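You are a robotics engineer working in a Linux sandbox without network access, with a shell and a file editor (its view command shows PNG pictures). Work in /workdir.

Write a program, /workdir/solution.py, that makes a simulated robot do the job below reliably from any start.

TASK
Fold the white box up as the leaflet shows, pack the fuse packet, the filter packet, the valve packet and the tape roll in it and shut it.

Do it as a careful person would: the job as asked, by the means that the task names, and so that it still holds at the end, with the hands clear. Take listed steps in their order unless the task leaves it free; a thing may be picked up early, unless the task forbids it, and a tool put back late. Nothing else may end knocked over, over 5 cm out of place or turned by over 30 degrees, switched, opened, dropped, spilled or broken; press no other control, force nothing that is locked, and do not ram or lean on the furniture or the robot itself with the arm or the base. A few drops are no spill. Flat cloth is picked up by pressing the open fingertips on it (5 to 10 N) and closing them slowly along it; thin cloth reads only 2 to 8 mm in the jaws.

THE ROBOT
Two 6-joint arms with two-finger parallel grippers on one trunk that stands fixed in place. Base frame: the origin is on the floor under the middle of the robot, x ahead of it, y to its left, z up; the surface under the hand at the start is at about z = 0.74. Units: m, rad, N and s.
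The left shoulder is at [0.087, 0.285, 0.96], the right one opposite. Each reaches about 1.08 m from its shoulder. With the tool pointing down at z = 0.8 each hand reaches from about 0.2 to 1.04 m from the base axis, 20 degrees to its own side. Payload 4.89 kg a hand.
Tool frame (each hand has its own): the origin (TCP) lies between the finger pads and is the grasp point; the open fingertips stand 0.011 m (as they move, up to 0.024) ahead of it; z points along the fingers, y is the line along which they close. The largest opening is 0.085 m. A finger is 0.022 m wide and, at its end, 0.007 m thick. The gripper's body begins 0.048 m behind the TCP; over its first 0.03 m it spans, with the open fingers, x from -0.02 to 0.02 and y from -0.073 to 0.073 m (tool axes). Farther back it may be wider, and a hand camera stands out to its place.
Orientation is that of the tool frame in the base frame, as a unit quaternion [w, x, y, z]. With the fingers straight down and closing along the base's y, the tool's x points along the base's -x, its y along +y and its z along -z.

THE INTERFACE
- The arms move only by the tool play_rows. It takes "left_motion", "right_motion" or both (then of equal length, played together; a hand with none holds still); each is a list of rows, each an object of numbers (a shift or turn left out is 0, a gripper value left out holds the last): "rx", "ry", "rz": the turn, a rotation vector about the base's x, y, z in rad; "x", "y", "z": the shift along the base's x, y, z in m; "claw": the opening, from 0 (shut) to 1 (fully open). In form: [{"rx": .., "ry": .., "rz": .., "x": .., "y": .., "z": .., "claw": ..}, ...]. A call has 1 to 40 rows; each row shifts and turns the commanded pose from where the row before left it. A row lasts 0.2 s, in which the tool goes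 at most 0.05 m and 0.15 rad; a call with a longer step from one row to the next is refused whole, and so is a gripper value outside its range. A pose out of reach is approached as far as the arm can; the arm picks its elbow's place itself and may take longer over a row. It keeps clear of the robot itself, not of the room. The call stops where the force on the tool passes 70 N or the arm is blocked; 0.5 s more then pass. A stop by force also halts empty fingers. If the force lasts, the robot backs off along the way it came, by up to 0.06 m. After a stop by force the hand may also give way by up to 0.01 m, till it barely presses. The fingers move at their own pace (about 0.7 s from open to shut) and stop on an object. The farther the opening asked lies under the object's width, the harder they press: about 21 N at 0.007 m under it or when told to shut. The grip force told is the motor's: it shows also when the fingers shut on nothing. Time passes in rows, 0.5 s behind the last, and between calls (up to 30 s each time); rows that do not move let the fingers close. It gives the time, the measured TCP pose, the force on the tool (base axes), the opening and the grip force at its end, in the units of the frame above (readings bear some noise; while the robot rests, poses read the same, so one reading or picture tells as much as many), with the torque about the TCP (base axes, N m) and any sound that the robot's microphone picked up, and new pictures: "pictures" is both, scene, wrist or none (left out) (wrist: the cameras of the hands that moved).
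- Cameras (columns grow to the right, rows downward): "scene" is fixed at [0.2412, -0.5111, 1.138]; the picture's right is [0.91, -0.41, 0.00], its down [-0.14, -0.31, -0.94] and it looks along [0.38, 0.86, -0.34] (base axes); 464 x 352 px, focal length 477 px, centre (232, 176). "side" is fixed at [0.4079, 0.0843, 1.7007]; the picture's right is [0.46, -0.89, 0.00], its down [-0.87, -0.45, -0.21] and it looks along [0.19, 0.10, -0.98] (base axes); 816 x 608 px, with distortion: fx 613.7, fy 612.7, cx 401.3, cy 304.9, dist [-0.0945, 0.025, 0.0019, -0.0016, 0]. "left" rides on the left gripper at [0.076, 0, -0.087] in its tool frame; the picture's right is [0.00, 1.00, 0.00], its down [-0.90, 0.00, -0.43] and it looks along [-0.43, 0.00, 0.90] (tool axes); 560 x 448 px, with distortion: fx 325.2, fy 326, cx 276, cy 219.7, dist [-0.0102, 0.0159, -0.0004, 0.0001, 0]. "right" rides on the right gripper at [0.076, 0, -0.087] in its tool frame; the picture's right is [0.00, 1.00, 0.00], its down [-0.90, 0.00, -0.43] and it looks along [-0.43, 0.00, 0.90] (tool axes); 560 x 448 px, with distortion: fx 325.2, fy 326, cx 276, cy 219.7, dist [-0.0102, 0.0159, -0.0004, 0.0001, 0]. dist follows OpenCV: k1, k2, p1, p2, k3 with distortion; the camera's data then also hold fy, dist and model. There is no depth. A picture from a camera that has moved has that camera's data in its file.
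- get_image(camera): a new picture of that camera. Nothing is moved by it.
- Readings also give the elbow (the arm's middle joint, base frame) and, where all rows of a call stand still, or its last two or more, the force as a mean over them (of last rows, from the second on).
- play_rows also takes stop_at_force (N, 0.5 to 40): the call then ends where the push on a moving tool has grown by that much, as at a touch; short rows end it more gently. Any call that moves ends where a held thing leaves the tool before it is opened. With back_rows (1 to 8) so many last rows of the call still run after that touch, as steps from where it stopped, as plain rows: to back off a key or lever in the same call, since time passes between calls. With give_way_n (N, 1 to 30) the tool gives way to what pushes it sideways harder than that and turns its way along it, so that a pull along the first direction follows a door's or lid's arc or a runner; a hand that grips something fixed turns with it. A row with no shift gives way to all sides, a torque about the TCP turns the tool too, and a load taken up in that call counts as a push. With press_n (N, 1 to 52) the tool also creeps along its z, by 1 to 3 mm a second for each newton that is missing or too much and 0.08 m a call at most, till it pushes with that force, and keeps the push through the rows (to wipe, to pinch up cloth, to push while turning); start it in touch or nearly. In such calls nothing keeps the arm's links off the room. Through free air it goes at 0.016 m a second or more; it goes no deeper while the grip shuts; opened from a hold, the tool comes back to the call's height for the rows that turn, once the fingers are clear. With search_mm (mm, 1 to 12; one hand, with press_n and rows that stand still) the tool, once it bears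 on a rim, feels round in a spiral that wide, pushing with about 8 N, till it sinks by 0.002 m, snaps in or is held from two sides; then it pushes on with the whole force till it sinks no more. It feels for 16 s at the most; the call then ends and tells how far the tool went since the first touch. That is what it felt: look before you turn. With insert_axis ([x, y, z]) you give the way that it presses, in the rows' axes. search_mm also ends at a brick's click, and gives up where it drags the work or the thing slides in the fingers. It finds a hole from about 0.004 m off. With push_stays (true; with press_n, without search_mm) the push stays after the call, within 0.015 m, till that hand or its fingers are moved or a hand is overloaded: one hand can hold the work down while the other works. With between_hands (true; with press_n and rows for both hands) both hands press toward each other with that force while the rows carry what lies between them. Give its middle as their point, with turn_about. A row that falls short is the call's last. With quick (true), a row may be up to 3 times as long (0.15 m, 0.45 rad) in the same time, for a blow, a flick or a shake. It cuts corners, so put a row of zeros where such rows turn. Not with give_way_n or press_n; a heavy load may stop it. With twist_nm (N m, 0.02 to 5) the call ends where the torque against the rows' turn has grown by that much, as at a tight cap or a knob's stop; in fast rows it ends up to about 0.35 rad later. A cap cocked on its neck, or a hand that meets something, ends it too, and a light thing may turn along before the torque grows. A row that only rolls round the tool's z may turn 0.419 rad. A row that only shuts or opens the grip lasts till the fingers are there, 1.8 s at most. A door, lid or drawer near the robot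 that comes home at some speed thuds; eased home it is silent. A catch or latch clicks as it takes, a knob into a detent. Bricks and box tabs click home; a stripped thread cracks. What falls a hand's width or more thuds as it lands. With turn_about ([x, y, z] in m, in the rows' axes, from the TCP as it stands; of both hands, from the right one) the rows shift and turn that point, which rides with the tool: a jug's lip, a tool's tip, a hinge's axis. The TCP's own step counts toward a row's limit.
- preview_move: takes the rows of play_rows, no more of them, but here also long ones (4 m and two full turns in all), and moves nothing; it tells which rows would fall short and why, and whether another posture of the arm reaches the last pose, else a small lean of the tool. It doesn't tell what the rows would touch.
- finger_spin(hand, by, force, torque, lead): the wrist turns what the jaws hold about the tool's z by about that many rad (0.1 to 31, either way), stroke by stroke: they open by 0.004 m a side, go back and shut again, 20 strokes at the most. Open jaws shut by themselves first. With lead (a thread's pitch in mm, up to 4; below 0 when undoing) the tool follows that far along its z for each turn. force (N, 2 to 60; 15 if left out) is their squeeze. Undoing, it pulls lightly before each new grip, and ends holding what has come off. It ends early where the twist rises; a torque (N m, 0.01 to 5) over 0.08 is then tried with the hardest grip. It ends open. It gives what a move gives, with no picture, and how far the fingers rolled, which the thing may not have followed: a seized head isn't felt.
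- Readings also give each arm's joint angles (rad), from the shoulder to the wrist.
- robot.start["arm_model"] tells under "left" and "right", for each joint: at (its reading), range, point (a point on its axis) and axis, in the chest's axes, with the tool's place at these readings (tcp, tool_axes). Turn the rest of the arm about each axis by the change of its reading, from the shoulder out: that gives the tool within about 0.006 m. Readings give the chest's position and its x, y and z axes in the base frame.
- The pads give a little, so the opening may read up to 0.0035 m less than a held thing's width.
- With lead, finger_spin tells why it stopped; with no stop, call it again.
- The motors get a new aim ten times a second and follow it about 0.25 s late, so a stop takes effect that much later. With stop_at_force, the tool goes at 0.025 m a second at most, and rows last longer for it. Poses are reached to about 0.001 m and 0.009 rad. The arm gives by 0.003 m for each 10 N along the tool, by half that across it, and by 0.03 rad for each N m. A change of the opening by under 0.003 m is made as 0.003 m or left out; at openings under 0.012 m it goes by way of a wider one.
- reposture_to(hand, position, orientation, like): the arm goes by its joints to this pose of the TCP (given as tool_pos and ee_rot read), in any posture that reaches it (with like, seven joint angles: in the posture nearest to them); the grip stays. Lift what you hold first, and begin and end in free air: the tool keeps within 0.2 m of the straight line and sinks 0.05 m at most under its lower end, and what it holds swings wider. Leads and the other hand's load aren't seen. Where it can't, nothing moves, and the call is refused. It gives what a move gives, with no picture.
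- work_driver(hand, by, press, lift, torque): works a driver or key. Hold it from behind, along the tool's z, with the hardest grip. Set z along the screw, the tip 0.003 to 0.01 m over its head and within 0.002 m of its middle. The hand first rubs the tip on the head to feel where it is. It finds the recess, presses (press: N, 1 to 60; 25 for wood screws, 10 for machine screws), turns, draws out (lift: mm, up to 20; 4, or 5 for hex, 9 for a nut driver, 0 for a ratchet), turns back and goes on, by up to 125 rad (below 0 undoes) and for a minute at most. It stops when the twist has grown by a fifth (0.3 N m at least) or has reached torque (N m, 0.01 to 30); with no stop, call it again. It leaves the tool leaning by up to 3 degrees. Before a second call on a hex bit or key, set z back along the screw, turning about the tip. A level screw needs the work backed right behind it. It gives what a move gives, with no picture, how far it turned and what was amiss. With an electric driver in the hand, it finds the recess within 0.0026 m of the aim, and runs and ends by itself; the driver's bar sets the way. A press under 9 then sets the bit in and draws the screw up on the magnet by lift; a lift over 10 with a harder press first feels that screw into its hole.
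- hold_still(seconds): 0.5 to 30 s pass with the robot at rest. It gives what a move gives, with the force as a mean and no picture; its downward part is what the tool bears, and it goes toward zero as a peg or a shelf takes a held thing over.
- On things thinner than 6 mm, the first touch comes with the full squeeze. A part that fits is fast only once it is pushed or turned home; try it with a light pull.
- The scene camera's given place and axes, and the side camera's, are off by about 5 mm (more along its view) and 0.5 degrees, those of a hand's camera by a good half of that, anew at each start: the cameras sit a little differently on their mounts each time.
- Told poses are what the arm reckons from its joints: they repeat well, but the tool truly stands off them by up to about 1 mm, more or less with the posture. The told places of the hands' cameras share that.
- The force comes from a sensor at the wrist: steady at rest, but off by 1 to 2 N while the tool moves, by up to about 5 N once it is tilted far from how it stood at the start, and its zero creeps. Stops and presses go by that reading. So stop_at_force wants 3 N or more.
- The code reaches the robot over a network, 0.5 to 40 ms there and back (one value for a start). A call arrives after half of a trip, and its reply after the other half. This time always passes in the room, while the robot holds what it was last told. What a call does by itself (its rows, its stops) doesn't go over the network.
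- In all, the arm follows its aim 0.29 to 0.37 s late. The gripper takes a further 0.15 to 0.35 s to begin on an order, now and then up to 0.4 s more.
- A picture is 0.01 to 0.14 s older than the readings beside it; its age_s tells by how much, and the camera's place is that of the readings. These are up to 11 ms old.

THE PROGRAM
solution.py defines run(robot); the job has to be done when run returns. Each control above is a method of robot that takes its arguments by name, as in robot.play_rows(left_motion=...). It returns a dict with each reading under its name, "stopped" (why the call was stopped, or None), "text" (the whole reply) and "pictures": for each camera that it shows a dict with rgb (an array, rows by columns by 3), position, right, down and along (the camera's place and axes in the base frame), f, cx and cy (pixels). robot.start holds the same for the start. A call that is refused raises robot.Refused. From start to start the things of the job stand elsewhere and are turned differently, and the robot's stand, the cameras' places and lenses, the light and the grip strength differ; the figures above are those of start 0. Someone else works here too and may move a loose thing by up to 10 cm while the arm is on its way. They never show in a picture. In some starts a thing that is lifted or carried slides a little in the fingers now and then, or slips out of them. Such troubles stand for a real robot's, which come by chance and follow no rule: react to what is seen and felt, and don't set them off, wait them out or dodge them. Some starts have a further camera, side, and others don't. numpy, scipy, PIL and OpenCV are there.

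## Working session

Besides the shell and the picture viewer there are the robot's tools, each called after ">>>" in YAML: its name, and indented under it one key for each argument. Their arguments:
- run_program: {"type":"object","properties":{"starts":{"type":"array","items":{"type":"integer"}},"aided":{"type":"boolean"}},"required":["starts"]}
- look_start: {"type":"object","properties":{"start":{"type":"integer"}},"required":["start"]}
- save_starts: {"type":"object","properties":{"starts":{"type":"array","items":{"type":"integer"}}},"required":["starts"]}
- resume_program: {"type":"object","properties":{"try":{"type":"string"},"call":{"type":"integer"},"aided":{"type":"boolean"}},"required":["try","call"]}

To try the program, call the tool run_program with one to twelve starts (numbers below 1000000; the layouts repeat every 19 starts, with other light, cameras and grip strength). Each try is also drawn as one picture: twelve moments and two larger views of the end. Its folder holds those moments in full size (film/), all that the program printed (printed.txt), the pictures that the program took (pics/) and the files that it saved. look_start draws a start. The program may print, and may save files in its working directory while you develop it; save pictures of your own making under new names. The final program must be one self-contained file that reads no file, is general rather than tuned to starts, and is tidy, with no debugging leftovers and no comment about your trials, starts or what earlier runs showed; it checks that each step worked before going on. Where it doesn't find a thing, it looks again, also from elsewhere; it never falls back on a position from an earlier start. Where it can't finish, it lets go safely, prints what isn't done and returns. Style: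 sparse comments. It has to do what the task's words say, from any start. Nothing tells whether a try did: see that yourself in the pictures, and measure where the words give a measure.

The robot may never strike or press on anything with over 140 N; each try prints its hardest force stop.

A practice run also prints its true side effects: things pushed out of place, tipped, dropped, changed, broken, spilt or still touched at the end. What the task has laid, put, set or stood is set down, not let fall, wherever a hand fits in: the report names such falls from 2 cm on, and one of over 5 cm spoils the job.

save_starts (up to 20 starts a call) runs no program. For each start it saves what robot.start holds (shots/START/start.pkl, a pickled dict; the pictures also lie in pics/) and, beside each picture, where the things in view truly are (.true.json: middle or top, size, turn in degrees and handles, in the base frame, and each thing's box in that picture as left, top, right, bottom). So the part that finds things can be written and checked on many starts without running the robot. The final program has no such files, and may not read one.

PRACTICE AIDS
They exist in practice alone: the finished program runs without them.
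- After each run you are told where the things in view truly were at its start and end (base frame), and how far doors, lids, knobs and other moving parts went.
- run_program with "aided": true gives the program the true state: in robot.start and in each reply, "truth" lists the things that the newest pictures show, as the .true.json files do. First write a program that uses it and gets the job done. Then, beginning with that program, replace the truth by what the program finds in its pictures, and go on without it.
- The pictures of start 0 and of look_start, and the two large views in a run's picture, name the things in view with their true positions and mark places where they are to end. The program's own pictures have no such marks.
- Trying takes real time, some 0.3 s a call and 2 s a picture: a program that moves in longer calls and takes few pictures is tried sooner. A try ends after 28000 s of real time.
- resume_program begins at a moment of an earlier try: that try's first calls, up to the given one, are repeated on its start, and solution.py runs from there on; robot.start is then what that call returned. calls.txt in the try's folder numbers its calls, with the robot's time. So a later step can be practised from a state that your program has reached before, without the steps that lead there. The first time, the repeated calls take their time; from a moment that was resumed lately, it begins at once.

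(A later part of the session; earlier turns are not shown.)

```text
truly, at the start (base frame, m): white box middle [0.417, 0.121, 0.741], turned 14.0 degrees; fuse packet middle [0.604, 0.38, 0.748], turned 118.0 degrees; white box inside top [0.417, 0.122, 0.743], turned 14.0 degrees; filter packet middle [0.653, 0.228, 0.749], turned 114.0 degrees; valve packet middle [0.667, 0.079, 0.749], turned -65.0 degrees; tape roll middle [0.586, -0.057, 0.748], turned -131.0 degrees; white box right lid wing middle [0.467, 0.35, 0.741], turned to 0.0 degrees (shut 90.0, open 0.0); white box right back ear middle [0.503, 0.251, 0.741], turned to 0.0 degrees (shut 90.0, open 0.0); heater bar middle [0.658, -0.26, 0.746], turned 0.0 degrees; white box lid middle [0.366, 0.32, 0.741], turned to 0.0 degrees (shut 90.0, open 0.0); white box lid flap middle [0.342, 0.413, 0.741], turned to 0.0 degrees (shut 90.0, open 0.0); box leaflet middle [0.837, 0.169, 0.873], turned -98.0 degrees; drip tray middle [0.658, -0.305, 0.747], turned 0.0 degrees; white box inner wall middle [0.457, -0.034, 0.741], turned to 0.0 degrees (shut 90.0, open 0.0); white box right side middle [0.529, 0.15, 0.741], turned to 0.0 degrees (shut 90.0, open 0.0); white box right front ear middle [0.556, 0.046, 0.741], turned to -0.0 degrees (shut 90.0, open 0.0)
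truly, at the end (base frame, m): white box middle [0.392, -0.055, 0.741], turned 0.0 degrees; fuse packet middle [0.36, -0.019, 0.751], turned -90.0 degrees; white box inside top [0.392, -0.053, 0.743], turned 0.0 degrees; filter packet middle [0.425, -0.018, 0.752], turned -90.0 degrees; valve packet middle [0.359, -0.082, 0.752], turned 90.0 degrees; tape roll middle [0.425, -0.083, 0.751], turned -41.0 degrees; white box wall top middle [0.393, -0.133, 0.79], turned to 90.6 degrees (shut 90.0, open 0.0); white box lid middle [0.392, -0.048, 0.788], turned to 93.7 degrees (shut 90.0, open 0.0); white box front wall middle [0.393, -0.137, 0.766], turned to 89.4 degrees (shut 90.0, open 0.0); white box lid flap middle [0.393, -0.125, 0.766], turned to 86.0 degrees (shut 90.0, open 0.0); white box inner wall middle [0.393, -0.13, 0.766], turned to 88.6 degrees (shut 90.0, open 0.0); white box left front ear middle [0.331, -0.134, 0.765], turned to 89.6 degrees (shut 90.0, open 0.0); white box right front ear middle [0.455, -0.133, 0.765], turned to 89.6 degrees (shut 90.0, open 0.0); white box left lid wing middle [0.307, -0.051, 0.769], turned to 95.0 degrees (shut 90.0, open 0.0); white box right lid wing middle [0.478, -0.05, 0.769], turned to 94.3 degrees (shut 90.0, open 0.0); white box left side middle [0.301, -0.056, 0.766], turned to 90.4 degrees (shut 90.0, open 0.0)
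truly, parts that move: white box right lid wing turns from 90 (shut) to 0 (open) degrees: 0 at the start, 0 to 159.9 on the way, 94.3 at the end; white box right back ear turns from 90 (shut) to 0 (open) degrees: 0 at the start, -66.8 to 159 on the way, 91.1 at the end; white box lid turns from 90 (shut) to 0 (open) degrees: 0 at the start, -0.5 to 93.7 on the way, 93.7 at the end; white box lid flap turns from 90 (shut) to 0 (open) degrees: 0 at the start, 0 to 118.7 on the way, 86 at the end; white box inner wall turns from 90 (shut) to 0 (open) degrees: 0 at the start, 0 to 153.6 on the way, 88.6 at the end; white box right side turns from 90 (shut) to 0 (open) degrees: 0 at the start, 0 to 157.2 on the way, 90.5 at the end; white box right front ear turns from 90 (shut) to 0 (open) degrees: -0 at the start, -66.8 to 157.2 on the way, 89.6 at the end; white box wall top turns from 90 (shut) to 0 (open) degrees: -0 at the start, -0 to 93.7 on the way, 90.6 at the end
The box is folded, packed and shut.

start 207: the program ran to its end; ended at 803 s after 303 calls; force stops 0; side effects: none; picture: runs/073_start207/film.png
truly, at the start (base frame, m): white box middle [0.41, 0.055, 0.741], turned -17.0 degrees; fuse packet middle [0.651, 0.225, 0.748], turned 108.0 degrees; white box inside top [0.411, 0.057, 0.743], turned -17.0 degrees; filter packet middle [0.616, 0.136, 0.749], turned -94.0 degrees; valve packet middle [0.609, 0.409, 0.749], turned 175.0 degrees; tape roll middle [0.63, 0.005, 0.748], turned 67.0 degrees; white box right front ear middle [0.489, -0.082, 0.741], turned to -0.0 degrees (shut 90.0, open 0.0); heater bar middle [0.658, -0.21, 0.746], turned 0.0 degrees; white box lid flap middle [0.5, 0.344, 0.741], turned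 to 0.0 degrees (shut 90.0, open 0.0); drip tray middle [0.658, -0.255, 0.747], turned 0.0 degrees; white box right side middle [0.521, 0.021, 0.741], turned to 0.0 degrees (shut 90.0, open 0.0); white box right lid wing middle [0.573, 0.224, 0.741], turned to 0.0 degrees (shut 90.0, open 0.0); white box inner wall middle [0.363, -0.098, 0.741], turned to 0.0 degrees (shut 90.0, open 0.0); white box wall top middle [0.371, -0.072, 0.741], turned to -0.0 degrees (shut 90.0, open 0.0); white box front wall middle [0.379, -0.046, 0.741], turned to -0.0 degrees (shut 90.0, open 0.0); oblong gasket middle [0.658, -0.315, 0.746], turned 0.0 degrees
truly, at the end (base frame, m): white box middle [0.397, -0.054, 0.741], turned 0.0 degrees; fuse packet middle [0.364, -0.017, 0.751], turned -90.0 degrees; white box inside top [0.397, -0.052, 0.743], turned 0.0 degrees; filter packet middle [0.43, -0.018, 0.752], turned -89.0 degrees; valve packet middle [0.364, -0.08, 0.752], turned -90.0 degrees; tape roll middle [0.43, -0.081, 0.751], turned 158.0 degrees; white box wall top middle [0.397, -0.132, 0.79], turned to 90.2 degrees (shut 90.0, open 0.0); white box lid middle [0.397, -0.047, 0.788], turned to 93.7 degrees (shut 90.0, open 0.0); white box front wall middle [0.397, -0.136, 0.766], turned to 89.4 degrees (shut 90.0, open 0.0); white box lid flap middle [0.397, -0.124, 0.766], turned to 86.0 degrees (shut 90.0, open 0.0); white box inner wall middle [0.397, -0.129, 0.766], turned to 89.0 degrees (shut 90.0, open 0.0); white box right front ear middle [0.459, -0.132, 0.766], turned to 89.6 degrees (shut 90.0, open 0.0); white box left front ear middle [0.334, -0.132, 0.766], turned to 89.6 degrees (shut 90.0, open 0.0); white box right lid wing middle [0.482, -0.05, 0.769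], turned to 94.5 degrees (shut 90.0, open 0.0); white box left lid wing middle [0.311, -0.05, 0.769], turned to 95.2 degrees (shut 90.0, open 0.0); white box right side middle [0.488, -0.054, 0.766], turned to 89.9 degrees (shut 90.0, open 0.0)
truly, parts that move: white box right front ear turns from 90 (shut) to 0 (open) degrees: -0 at the start, -68.1 to 153.8 on the way, 89.6 at the end; white box lid flap turns from 90 (shut) to 0 (open) degrees: 0 at the start, 0 to 117.8 on the way, 86 at the end; white box right side turns from 90 (shut) to 0 (open) degrees: 0 at the start, 0 to 157.6 on the way, 89.9 at the end; white box right lid wing turns from 90 (shut) to 0 (open) degrees: 0 at the start, 0 to 160.2 on the way, 94.5 at the end; white box inner wall turns from 90 (shut) to 0 (open) degrees: 0 at the start, 0 to 153.8 on the way, 89 at the end; white box wall top turns from 90 (shut) to 0 (open) degrees: -0 at the start, -0 to 93.7 on the way, 90.2 at the end; white box front wall turns from 90 (shut) to 0 (open) degrees: -0 at the start, -0.1 to 90.7 on the way, 89.4 at the end; white box lid turns from 90 (shut) to 0 (open) degrees: 0 at the start, -0.3 to 93.7 on the way, 93.7 at the end
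The box is folded, packed and shut.

start 208: the program ran to its end; ended at 824 s after 308 calls; force stops 0; side effects: none; picture: runs/073_start208/film.png
truly, at the start (base frame, m): white box middle [0.434, -0.001, 0.741], turned 24.0 degrees; fuse packet middle [0.696, 0.259, 0.748], turned -150.0 degrees; white box inside top [0.433, 0.0, 0.743], turned 24.0 degrees; filter packet middle [0.558, 0.216, 0.749], turned 79.0 degrees; valve packet middle [0.643, 0.127, 0.749], turned -60.0 degrees; tape roll middle [0.725, 0.165, 0.748], turned 1.0 degrees; white box right front ear middle [0.582, -0.054, 0.741], turned to -0.0 degrees (shut 90.0, open 0.0); white box inner wall middle [0.498, -0.148, 0.741], turned to 0.0 degrees (shut 90.0, open 0.0); white box wall top middle [0.487, -0.123, 0.741], turned to -0.0 degrees (shut 90.0, open 0.0); white box front wall middle [0.476, -0.098, 0.741], turned to -0.0 degrees (shut 90.0, open 0.0); heater bar middle [0.658, -0.26, 0.746], turned 0.0 degrees; white box right side middle [0.54, 0.045, 0.741], turned to 0.0 degrees (shut 90.0, open 0.0); drip tray middle [0.658, -0.305, 0.747], turned 0.0 degrees; white box right lid wing middle [0.447, 0.233, 0.741], turned to 0.0 degrees (shut 90.0, open 0.0); white box left front ear middle [0.371, -0.146, 0.741], turned to -0.0 degrees (shut 90.0, open 0.0); oblong gasket middle [0.658, -0.365, 0.746], turned 0.0 degrees
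truly, at the end (base frame, m): white box middle [0.39, -0.055, 0.741], turned 0.0 degrees; fuse packet middle [0.357, -0.021, 0.751], turned -89.0 degrees; white box inside top [0.39, -0.053, 0.743], turned 0.0 degrees; filter packet middle [0.423, -0.02, 0.752], turned 90.0 degrees; valve packet middle [0.358, -0.085, 0.752], turned 91.0 degrees; tape roll middle [0.424, -0.084, 0.751], turned 91.0 degrees; white box wall top middle [0.391, -0.133, 0.79], turned to 90.3 degrees (shut 90.0, open 0.0); white box lid middle [0.39, -0.048, 0.787], turned to 93.9 degrees (shut 90.0, open 0.0); white box front wall middle [0.391, -0.136, 0.766], turned to 89.4 degrees (shut 90.0, open 0.0); white box inner wall middle [0.391, -0.129, 0.766], turned to 88.8 degrees (shut 90.0, open 0.0); white box lid flap middle [0.391, -0.125, 0.766], turned to 85.8 degrees (shut 90.0, open 0.0); white box right front ear middle [0.453, -0.133, 0.765], turned to 89.6 degrees (shut 90.0, open 0.0); white box left front ear middle [0.329, -0.133, 0.765], turned to 89.6 degrees (shut 90.0, open 0.0); white box right lid wing middle [0.476, -0.05, 0.769], turned to 95.4 degrees (shut 90.0, open 0.0); white box left lid wing middle [0.305, -0.05, 0.769], turned to 94.5 degrees (shut 90.0, open 0.0); white box right side middle [0.482, -0.054, 0.766], turned to 90.6 degrees (shut 90.0, open 0.0)
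truly, parts that move: white box right front ear turns from 90 (shut) to 0 (open) degrees: -0 at the start, -68.5 to 157.3 on the way, 89.6 at the end; white box inner wall turns from 90 (shut) to 0 (open) degrees: 0 at the start, 0 to 153 on the way, 88.8 at the end; white box wall top turns from 90 (shut) to 0 (open) degrees: -0 at the start, -0 to 93.7 on the way, 90.3 at the end; white box front wall turns from 90 (shut) to 0 (open) degrees: -0 at the start, -0.1 to 90.7 on the way, 89.4 at the end; white box right side turns from 90 (shut) to 0 (open) degrees: 0 at the start, 0 to 157.7 on the way, 90.6 at the end; white box right lid wing turns from 90 (shut) to 0 (open) degrees: 0 at the start, 0 to 161.6 on the way, 95.4 at the end; white box left front ear turns from 90 (shut) to 0 (open) degrees: -0 at the start, -70.3 to 146.5 on the way, 89.6 at the end; white box right back ear turns from 90 (shut) to 0 (open) degrees: 0 at the start, -68.5 to 159 on the way, 91.2 at the end
Interrupted: the grip missed the filter packet
The box is folded, packed and shut.

start 209: the program ran to its end; ended at 934 s after 350 calls; force stops 0; side effects: none; picture: runs/073_start209/film.png
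truly, at the start (base frame, m): white box middle [0.522, 0.152, 0.741], turned 6.0 degrees; fuse packet middle [0.692, 0.445, 0.748], turned 167.0 degrees; white box inside top [0.522, 0.154, 0.743], turned 6.0 degrees; filter packet middle [0.735, 0.221, 0.749], turned -12.0 degrees; valve packet middle [0.734, 0.082, 0.749], turned -7.0 degrees; tape roll middle [0.668, -0.051, 0.748], turned -104.0 degrees; heater bar middle [0.708, -0.21, 0.746], turned 0.0 degrees; white box inner wall middle [0.538, -0.007, 0.741], turned to 0.0 degrees (shut 90.0, open 0.0); white box right front ear middle [0.647, 0.056, 0.741], turned to -0.0 degrees (shut 90.0, open 0.0); white box wall top middle [0.535, 0.02, 0.741], turned to -0.0 degrees (shut 90.0, open 0.0); white box lid middle [0.502, 0.357, 0.741], turned to 0.0 degrees (shut 90.0, open 0.0); drip tray middle [0.708, -0.255, 0.747], turned 0.0 degrees; white box front wall middle [0.532, 0.047, 0.741], turned to -0.0 degrees (shut 90.0, open 0.0); white box back wall middle [0.512, 0.257, 0.741], turned to -0.0 degrees (shut 90.0, open 0.0); white box lid flap middle [0.493, 0.453, 0.741], turned to 0.0 degrees (shut 90.0, open 0.0); white box left lid wing middle [0.397, 0.35, 0.741], turned to 0.0 degrees (shut 90.0, open 0.0)
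truly, at the end (base frame, m): white box middle [0.442, -0.054, 0.741], turned 0.0 degrees; fuse packet middle [0.408, -0.018, 0.751], turned -90.0 degrees; white box inside top [0.442, -0.052, 0.743], turned 0.0 degrees; filter packet middle [0.474, -0.019, 0.752], turned -91.0 degrees; valve packet middle [0.407, -0.081, 0.752], turned 89.0 degrees; tape roll middle [0.474, -0.083, 0.751], turned -19.0 degrees; white box wall top middle [0.442, -0.132, 0.79], turned to 90.2 degrees (shut 90.0, open 0.0); white box lid middle [0.442, -0.047, 0.788], turned to 93.8 degrees (shut 90.0, open 0.0); white box front wall middle [0.441, -0.136, 0.766], turned to 89.4 degrees (shut 90.0, open 0.0); white box inner wall middle [0.442, -0.129, 0.766], turned to 89.0 degrees (shut 90.0, open 0.0); white box lid flap middle [0.442, -0.124, 0.766], turned to 85.9 degrees (shut 90.0, open 0.0); white box left front ear middle [0.38, -0.132, 0.765], turned to 89.6 degrees (shut 90.0, open 0.0); white box right front ear middle [0.503, -0.132, 0.765], turned to 89.6 degrees (shut 90.0, open 0.0); white box left lid wing middle [0.356, -0.049, 0.769], turned to 94.8 degrees (shut 90.0, open 0.0); white box right lid wing middle [0.527, -0.05, 0.769], turned to 95.1 degrees (shut 90.0, open 0.0); white box left side middle [0.35, -0.054, 0.766], turned to 90.7 degrees (shut 90.0, open 0.0)
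truly, parts that move: white box inner wall turns from 90 (shut) to 0 (open) degrees: 0 at the start, 0 to 152.9 on the way, 89 at the end; white box right front ear turns from 90 (shut) to 0 (open) degrees: -0 at the start, -69.3 to 153.6 on the way, 89.6 at the end; white box wall top turns from 90 (shut) to 0 (open) degrees: -0 at the start, -0 to 93.7 on the way, 90.2 at the end; white box lid turns from 90 (shut) to 0 (open) degrees: 0 at the start, -0.3 to 93.8 on the way, 93.8 at the end; white box front wall turns from 90 (shut) to 0 (open) degrees: -0 at the start, -0.1 to 90.7 on the way, 89.4 at the end; white box back wall turns from 90 (shut) to 0 (open) degrees: -0 at the start, -0.5 to 91 on the way, 87.6 at the end; white box lid flap turns from 90 (shut) to 0 (open) degrees: 0 at the start, 0 to 117.6 on the way, 85.9 at the end; white box left lid wing turns from 90 (shut) to 0 (open) degrees: 0 at the start, 0 to 160.8 on the way, 94.8 at the end
Interrupted: stopped in row 5 (right hand): the held thing left the tool; the commanded pose is now the measured one
Interrupted: stopped in row 2 (right hand): the held thing left the tool; the commanded pose is now the measured one
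Interrupted: stopped in row 20 (right hand): the held thing left the tool; the commanded pose is now the measured one
The box is folded, packed and shut.

start 210: the program ran to its end; ended at 830 s after 316 calls; force stops 0; side effects: none; picture: runs/073_start210/film.png
truly, at the start (base frame, m): white box middle [0.448, 0.011, 0.741], turned 36.0 degrees; fuse packet middle [0.614, 0.26, 0.748], turned 2.0 degrees; white box inside top [0.447, 0.012, 0.743], turned 36.0 degrees; filter packet middle [0.671, 0.097, 0.749], turned 142.0 degrees; valve packet middle [0.737, 0.244, 0.749], turned -162.0 degrees; tape roll middle [0.703, -0.078, 0.748], turned 64.0 degrees; heater bar middle [0.708, -0.26, 0.746], turned 0.0 degrees; drip tray middle [0.708, -0.305, 0.747], turned 0.0 degrees; oblong gasket middle [0.708, -0.365, 0.746], turned 0.0 degrees; white box inner wall middle [0.542, -0.119, 0.741], turned to -0.0 degrees (shut 90.0, open 0.0); white box wall top middle [0.526, -0.097, 0.741], turned to -0.0 degrees (shut 90.0, open 0.0); white box front wall middle [0.51, -0.075, 0.741], turned to -0.0 degrees (shut 90.0, open 0.0); dark lid middle [0.708, -0.453, 0.752], turned 0.0 degrees; white box right front ear middle [0.605, -0.008, 0.741], turned to -0.0 degrees (shut 90.0, open 0.0); white box right back ear middle [0.479, 0.164, 0.741], turned to 0.0 degrees (shut 90.0, open 0.0); white box left front ear middle [0.418, -0.144, 0.741], turned to -0.0 degrees (shut 90.0, open 0.0)
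truly, at the end (base frame, m): white box middle [0.438, -0.055, 0.741], turned 0.0 degrees; fuse packet middle [0.404, -0.021, 0.751], turned 91.0 degrees; white box inside top [0.438, -0.053, 0.743], turned 0.0 degrees; filter packet middle [0.469, -0.02, 0.752], turned -90.0 degrees; valve packet middle [0.406, -0.084, 0.752], turned -90.0 degrees; tape roll middle [0.47, -0.083, 0.751], turned 157.0 degrees; white box wall top middle [0.438, -0.134, 0.789], turned to 90.6 degrees (shut 90.0, open 0.0); white box lid middle [0.438, -0.048, 0.788], turned to 93.7 degrees (shut 90.0, open 0.0); white box front wall middle [0.438, -0.137, 0.766], turned to 89.4 degrees (shut 90.0, open 0.0); white box lid flap middle [0.438, -0.125, 0.766], turned to 86.0 degrees (shut 90.0, open 0.0); white box inner wall middle [0.438, -0.13, 0.766], turned to 88.6 degrees (shut 90.0, open 0.0); white box left front ear middle [0.376, -0.134, 0.765], turned to 89.6 degrees (shut 90.0, open 0.0); white box right front ear middle [0.5, -0.133, 0.765], turned to 89.6 degrees (shut 90.0, open 0.0); white box left lid wing middle [0.352, -0.051, 0.769], turned to 95.3 degrees (shut 90.0, open 0.0); white box right lid wing middle [0.523, -0.05, 0.769], turned to 95.6 degrees (shut 90.0, open 0.0); white box left side middle [0.347, -0.056, 0.766], turned to 90.7 degrees (shut 90.0, open 0.0)
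truly, parts that move: white box inner wall turns from 90 (shut) to 0 (open) degrees: -0 at the start, -0 to 152.3 on the way, 88.6 at the end; white box wall top turns from 90 (shut) to 0 (open) degrees: -0 at the start, -0 to 93.8 on the way, 90.6 at the end; white box front wall turns from 90 (shut) to 0 (open) degrees: -0 at the start, -0.1 to 90.7 on the way, 89.4 at the end; white box right front ear turns from 90 (shut) to 0 (open) degrees: -0 at the start, -68 to 161.4 on the way, 89.6 at the end; white box right back ear turns from 90 (shut) to 0 (open) degrees: 0 at the start, -68 to 157 on the way, 91.1 at the end; white box left front ear turns from 90 (shut) to 0 (open) degrees: -0 at the start, -69.6 to 144.2 on the way, 89.6 at the end; white box right side turns from 90 (shut) to 0 (open) degrees: 0 at the start, 0 to 157.6 on the way, 90.7 at the end; white box right lid wing turns from 90 (shut) to 0 (open) degrees: 0 at the start, 0 to 162 on the way, 95.6 at the end
Interrupted: stopped in row 26 (left hand): the held thing left the tool; the commanded pose is now the measured one
The box is folded, packed and shut.

start 211: the program ran to its end; ended at 831 s after 312 calls; force stops 0; side effects: none; picture: runs/073_start211/film.png
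truly, at the start (base frame, m): white box middle [0.413, 0.128, 0.741], turned 32.0 degrees; fuse packet middle [0.537, 0.309, 0.748], turned -94.0 degrees; white box inside top [0.412, 0.13, 0.743], turned 32.0 degrees; filter packet middle [0.6, 0.208, 0.749], turned 98.0 degrees; valve packet middle [0.681, 0.055, 0.749], turned 112.0 degrees; tape roll middle [0.67, -0.068, 0.748], turned -32.0 degrees; heater bar middle [0.658, -0.26, 0.746], turned 0.0 degrees; drip tray middle [0.658, -0.305, 0.747], turned 0.0 degrees; oblong gasket middle [0.658, -0.365, 0.746], turned 0.0 degrees; dark lid middle [0.658, -0.453, 0.752], turned 0.0 degrees; white box right lid wing middle [0.392, 0.362, 0.741], turned to 0.0 degrees (shut 90.0, open 0.0); white box right back ear middle [0.456, 0.279, 0.741], turned to 0.0 degrees (shut 90.0, open 0.0); white box lid middle [0.304, 0.304, 0.741], turned to -0.0 degrees (shut 90.0, open 0.0); white box lid flap middle [0.254, 0.385, 0.741], turned to 0.0 degrees (shut 90.0, open 0.0); white box back wall middle [0.357, 0.218, 0.741], turned to -0.0 degrees (shut 90.0, open 0.0); white box inner wall middle [0.497, -0.008, 0.741], turned to -0.0 degrees (shut 90.0, open 0.0)
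truly, at the end (base frame, m): white box middle [0.391, -0.057, 0.741], turned 0.0 degrees; fuse packet middle [0.357, -0.022, 0.751], turned -90.0 degrees; white box inside top [0.391, -0.055, 0.743], turned 0.0 degrees; filter packet middle [0.424, -0.023, 0.752], turned -90.0 degrees; valve packet middle [0.357, -0.086, 0.752], turned -90.0 degrees; tape roll middle [0.424, -0.086, 0.751], turned 59.0 degrees; white box wall top middle [0.391, -0.136, 0.79], turned to 90.3 degrees (shut 90.0, open 0.0); white box lid middle [0.391, -0.05, 0.787], turned to 93.9 degrees (shut 90.0, open 0.0); white box front wall middle [0.391, -0.139, 0.766], turned to 89.4 degrees (shut 90.0, open 0.0); white box inner wall middle [0.391, -0.132, 0.766], turned to 88.8 degrees (shut 90.0, open 0.0); white box lid flap middle [0.391, -0.127, 0.766], turned to 85.9 degrees (shut 90.0, open 0.0); white box left front ear middle [0.329, -0.136, 0.765], turned to 89.6 degrees (shut 90.0, open 0.0); white box right front ear middle [0.453, -0.135, 0.765], turned to 89.6 degrees (shut 90.0, open 0.0); white box left lid wing middle [0.305, -0.053, 0.769], turned to 95.3 degrees (shut 90.0, open 0.0); white box right lid wing middle [0.476, -0.053, 0.769], turned to 95.3 degrees (shut 90.0, open 0.0); white box left side middle [0.299, -0.057, 0.766], turned to 90.6 degrees (shut 90.0, open 0.0)
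truly, parts that move: white box right lid wing turns from 90 (shut) to 0 (open) degrees: 0 at the start, 0 to 161.4 on the way, 95.3 at the end; white box right back ear turns from 90 (shut) to 0 (open) degrees: 0 at the start, -67.6 to 156.9 on the way, 91.8 at the end; white box lid turns from 90 (shut) to 0 (open) degrees: -0 at the start, -0.3 to 93.9 on the way, 93.9 at the end; white box lid flap turns from 90 (shut) to 0 (open) degrees: 0 at the start, -0.1 to 118.5 on the way, 85.9 at the end; white box back wall turns from 90 (shut) to 0 (open) degrees: -0 at the start, -1.2 to 91.1 on the way, 87.7 at the end; white box inner wall turns from 90 (shut) to 0 (open) degrees: -0 at the start, -0 to 153.4 on the way, 88.8 at the end; white box right side turns from 90 (shut) to 0 (open) degrees: 0 at the start, 0 to 157.5 on the way, 90.6 at the end; white box wall top turns from 90 (shut) to 0 (open) degrees: -0 at the start, -0 to 93.7 on the way, 90.3 at the end
The box is folded, packed and shut.
```

```bash
cd /workdir && cmp solution.py final_073.py && echo same && wc -l solution.py && grep -nE "open\(|pickle|imread|imwrite|truth|np\.load|np\.save" solution.py; ls -d runs/073* ; ls runs/073_start209; for d in runs/073_start*; do echo "== $d"; tail -n 6 $d/printed.txt; done
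```

```text
same
1307 solution.py
runs/073_start200
runs/073_start201
runs/073_start202
runs/073_start203
runs/073_start204
runs/073_start205
runs/073_start206
runs/073_start207
runs/073_start208
runs/073_start209
runs/073_start210
runs/073_start211
calls.txt
film
film.png
pics
printed.txt
solution.py
== runs/073_start200
Interrupted: the grip missed the fuse packet
The box is folded, packed and shut.
== runs/073_start201
The box is folded, packed and shut.
== runs/073_start202
The box is folded, packed and shut.
== runs/073_start203
Interrupted: stopped in row 16 (right hand): the held thing left the tool; the commanded pose is now the measured one
The box is folded, packed and shut.
== runs/073_start204
The box is folded, packed and shut.
== runs/073_start205
The box is folded, packed and shut.
== runs/073_start206
The box is folded, packed and shut.
== runs/073_start207
The box is folded, packed and shut.
== runs/073_start208
Interrupted: the grip missed the filter packet
The box is folded, packed and shut.
== runs/073_start209
Interrupted: stopped in row 5 (right hand): the held thing left the tool; the commanded pose is now the measured one
Interrupted: stopped in row 2 (right hand): the held thing left the tool; the commanded pose is now the measured one
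Interrupted: stopped in row 20 (right hand): the held thing left the tool; the commanded pose is now the measured one
The box is folded, packed and shut.
== runs/073_start210
Interrupted: stopped in row 26 (left hand): the held thing left the tool; the commanded pose is now the measured one
The box is folded, packed and shut.
== runs/073_start211
The box is folded, packed and shut.
```

View /workdir/runs/073_start209/film.png

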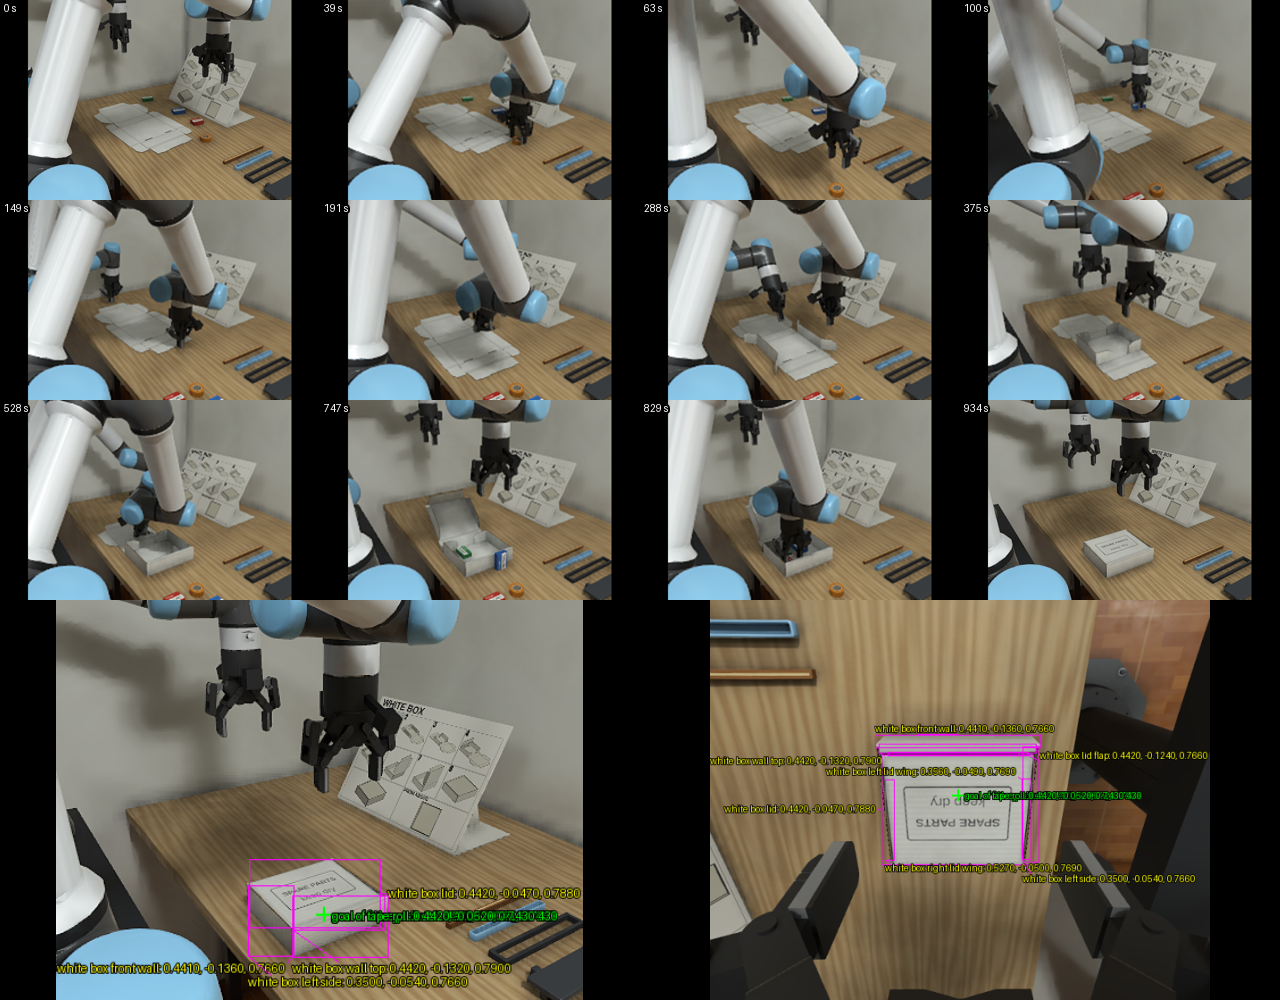

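View /workdir/runs/073_start210/film.png

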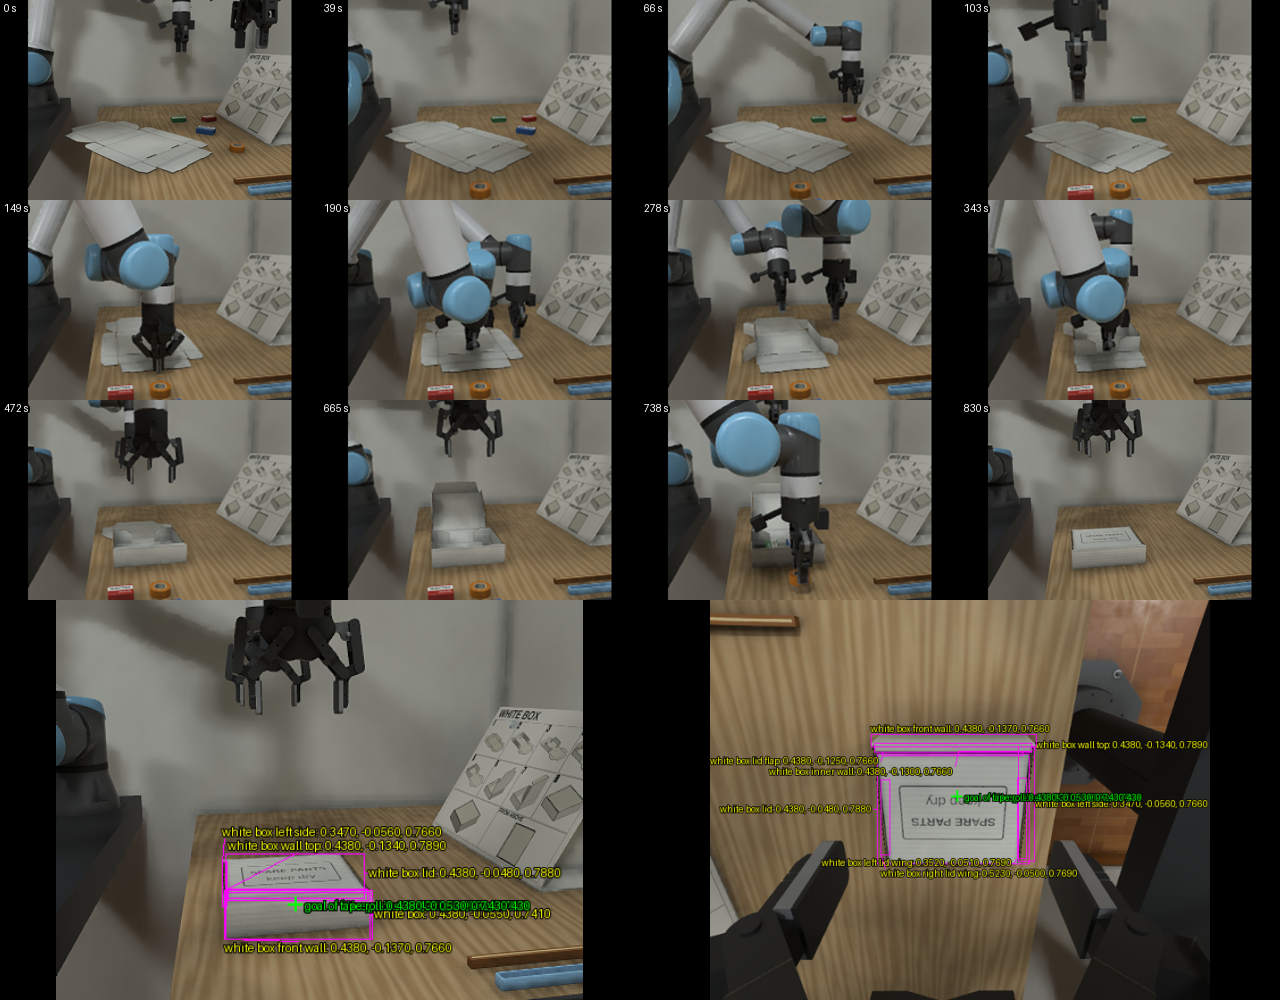

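View /workdir/runs/073_start203/film.png

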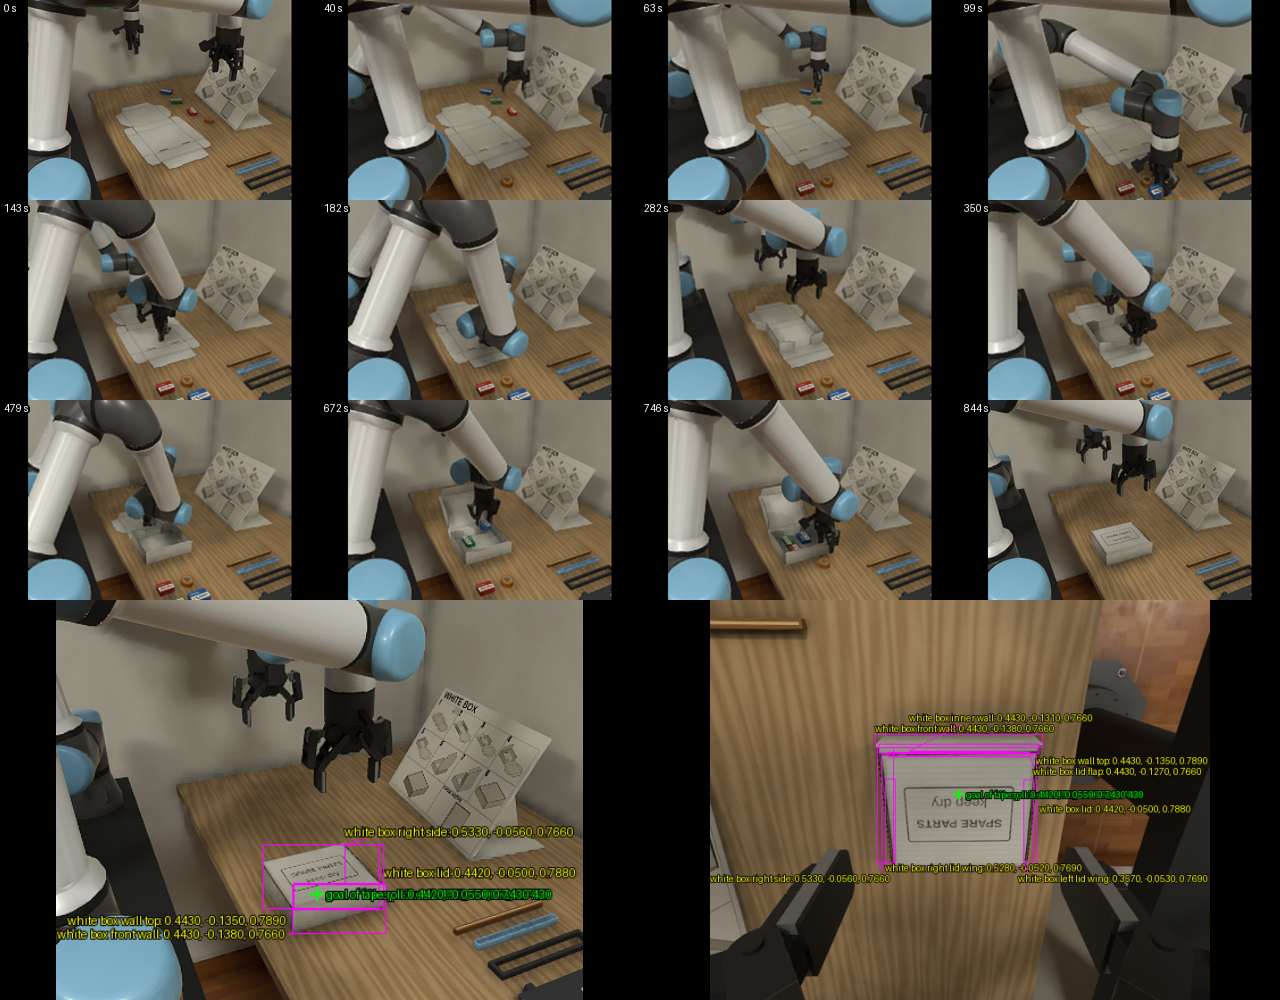

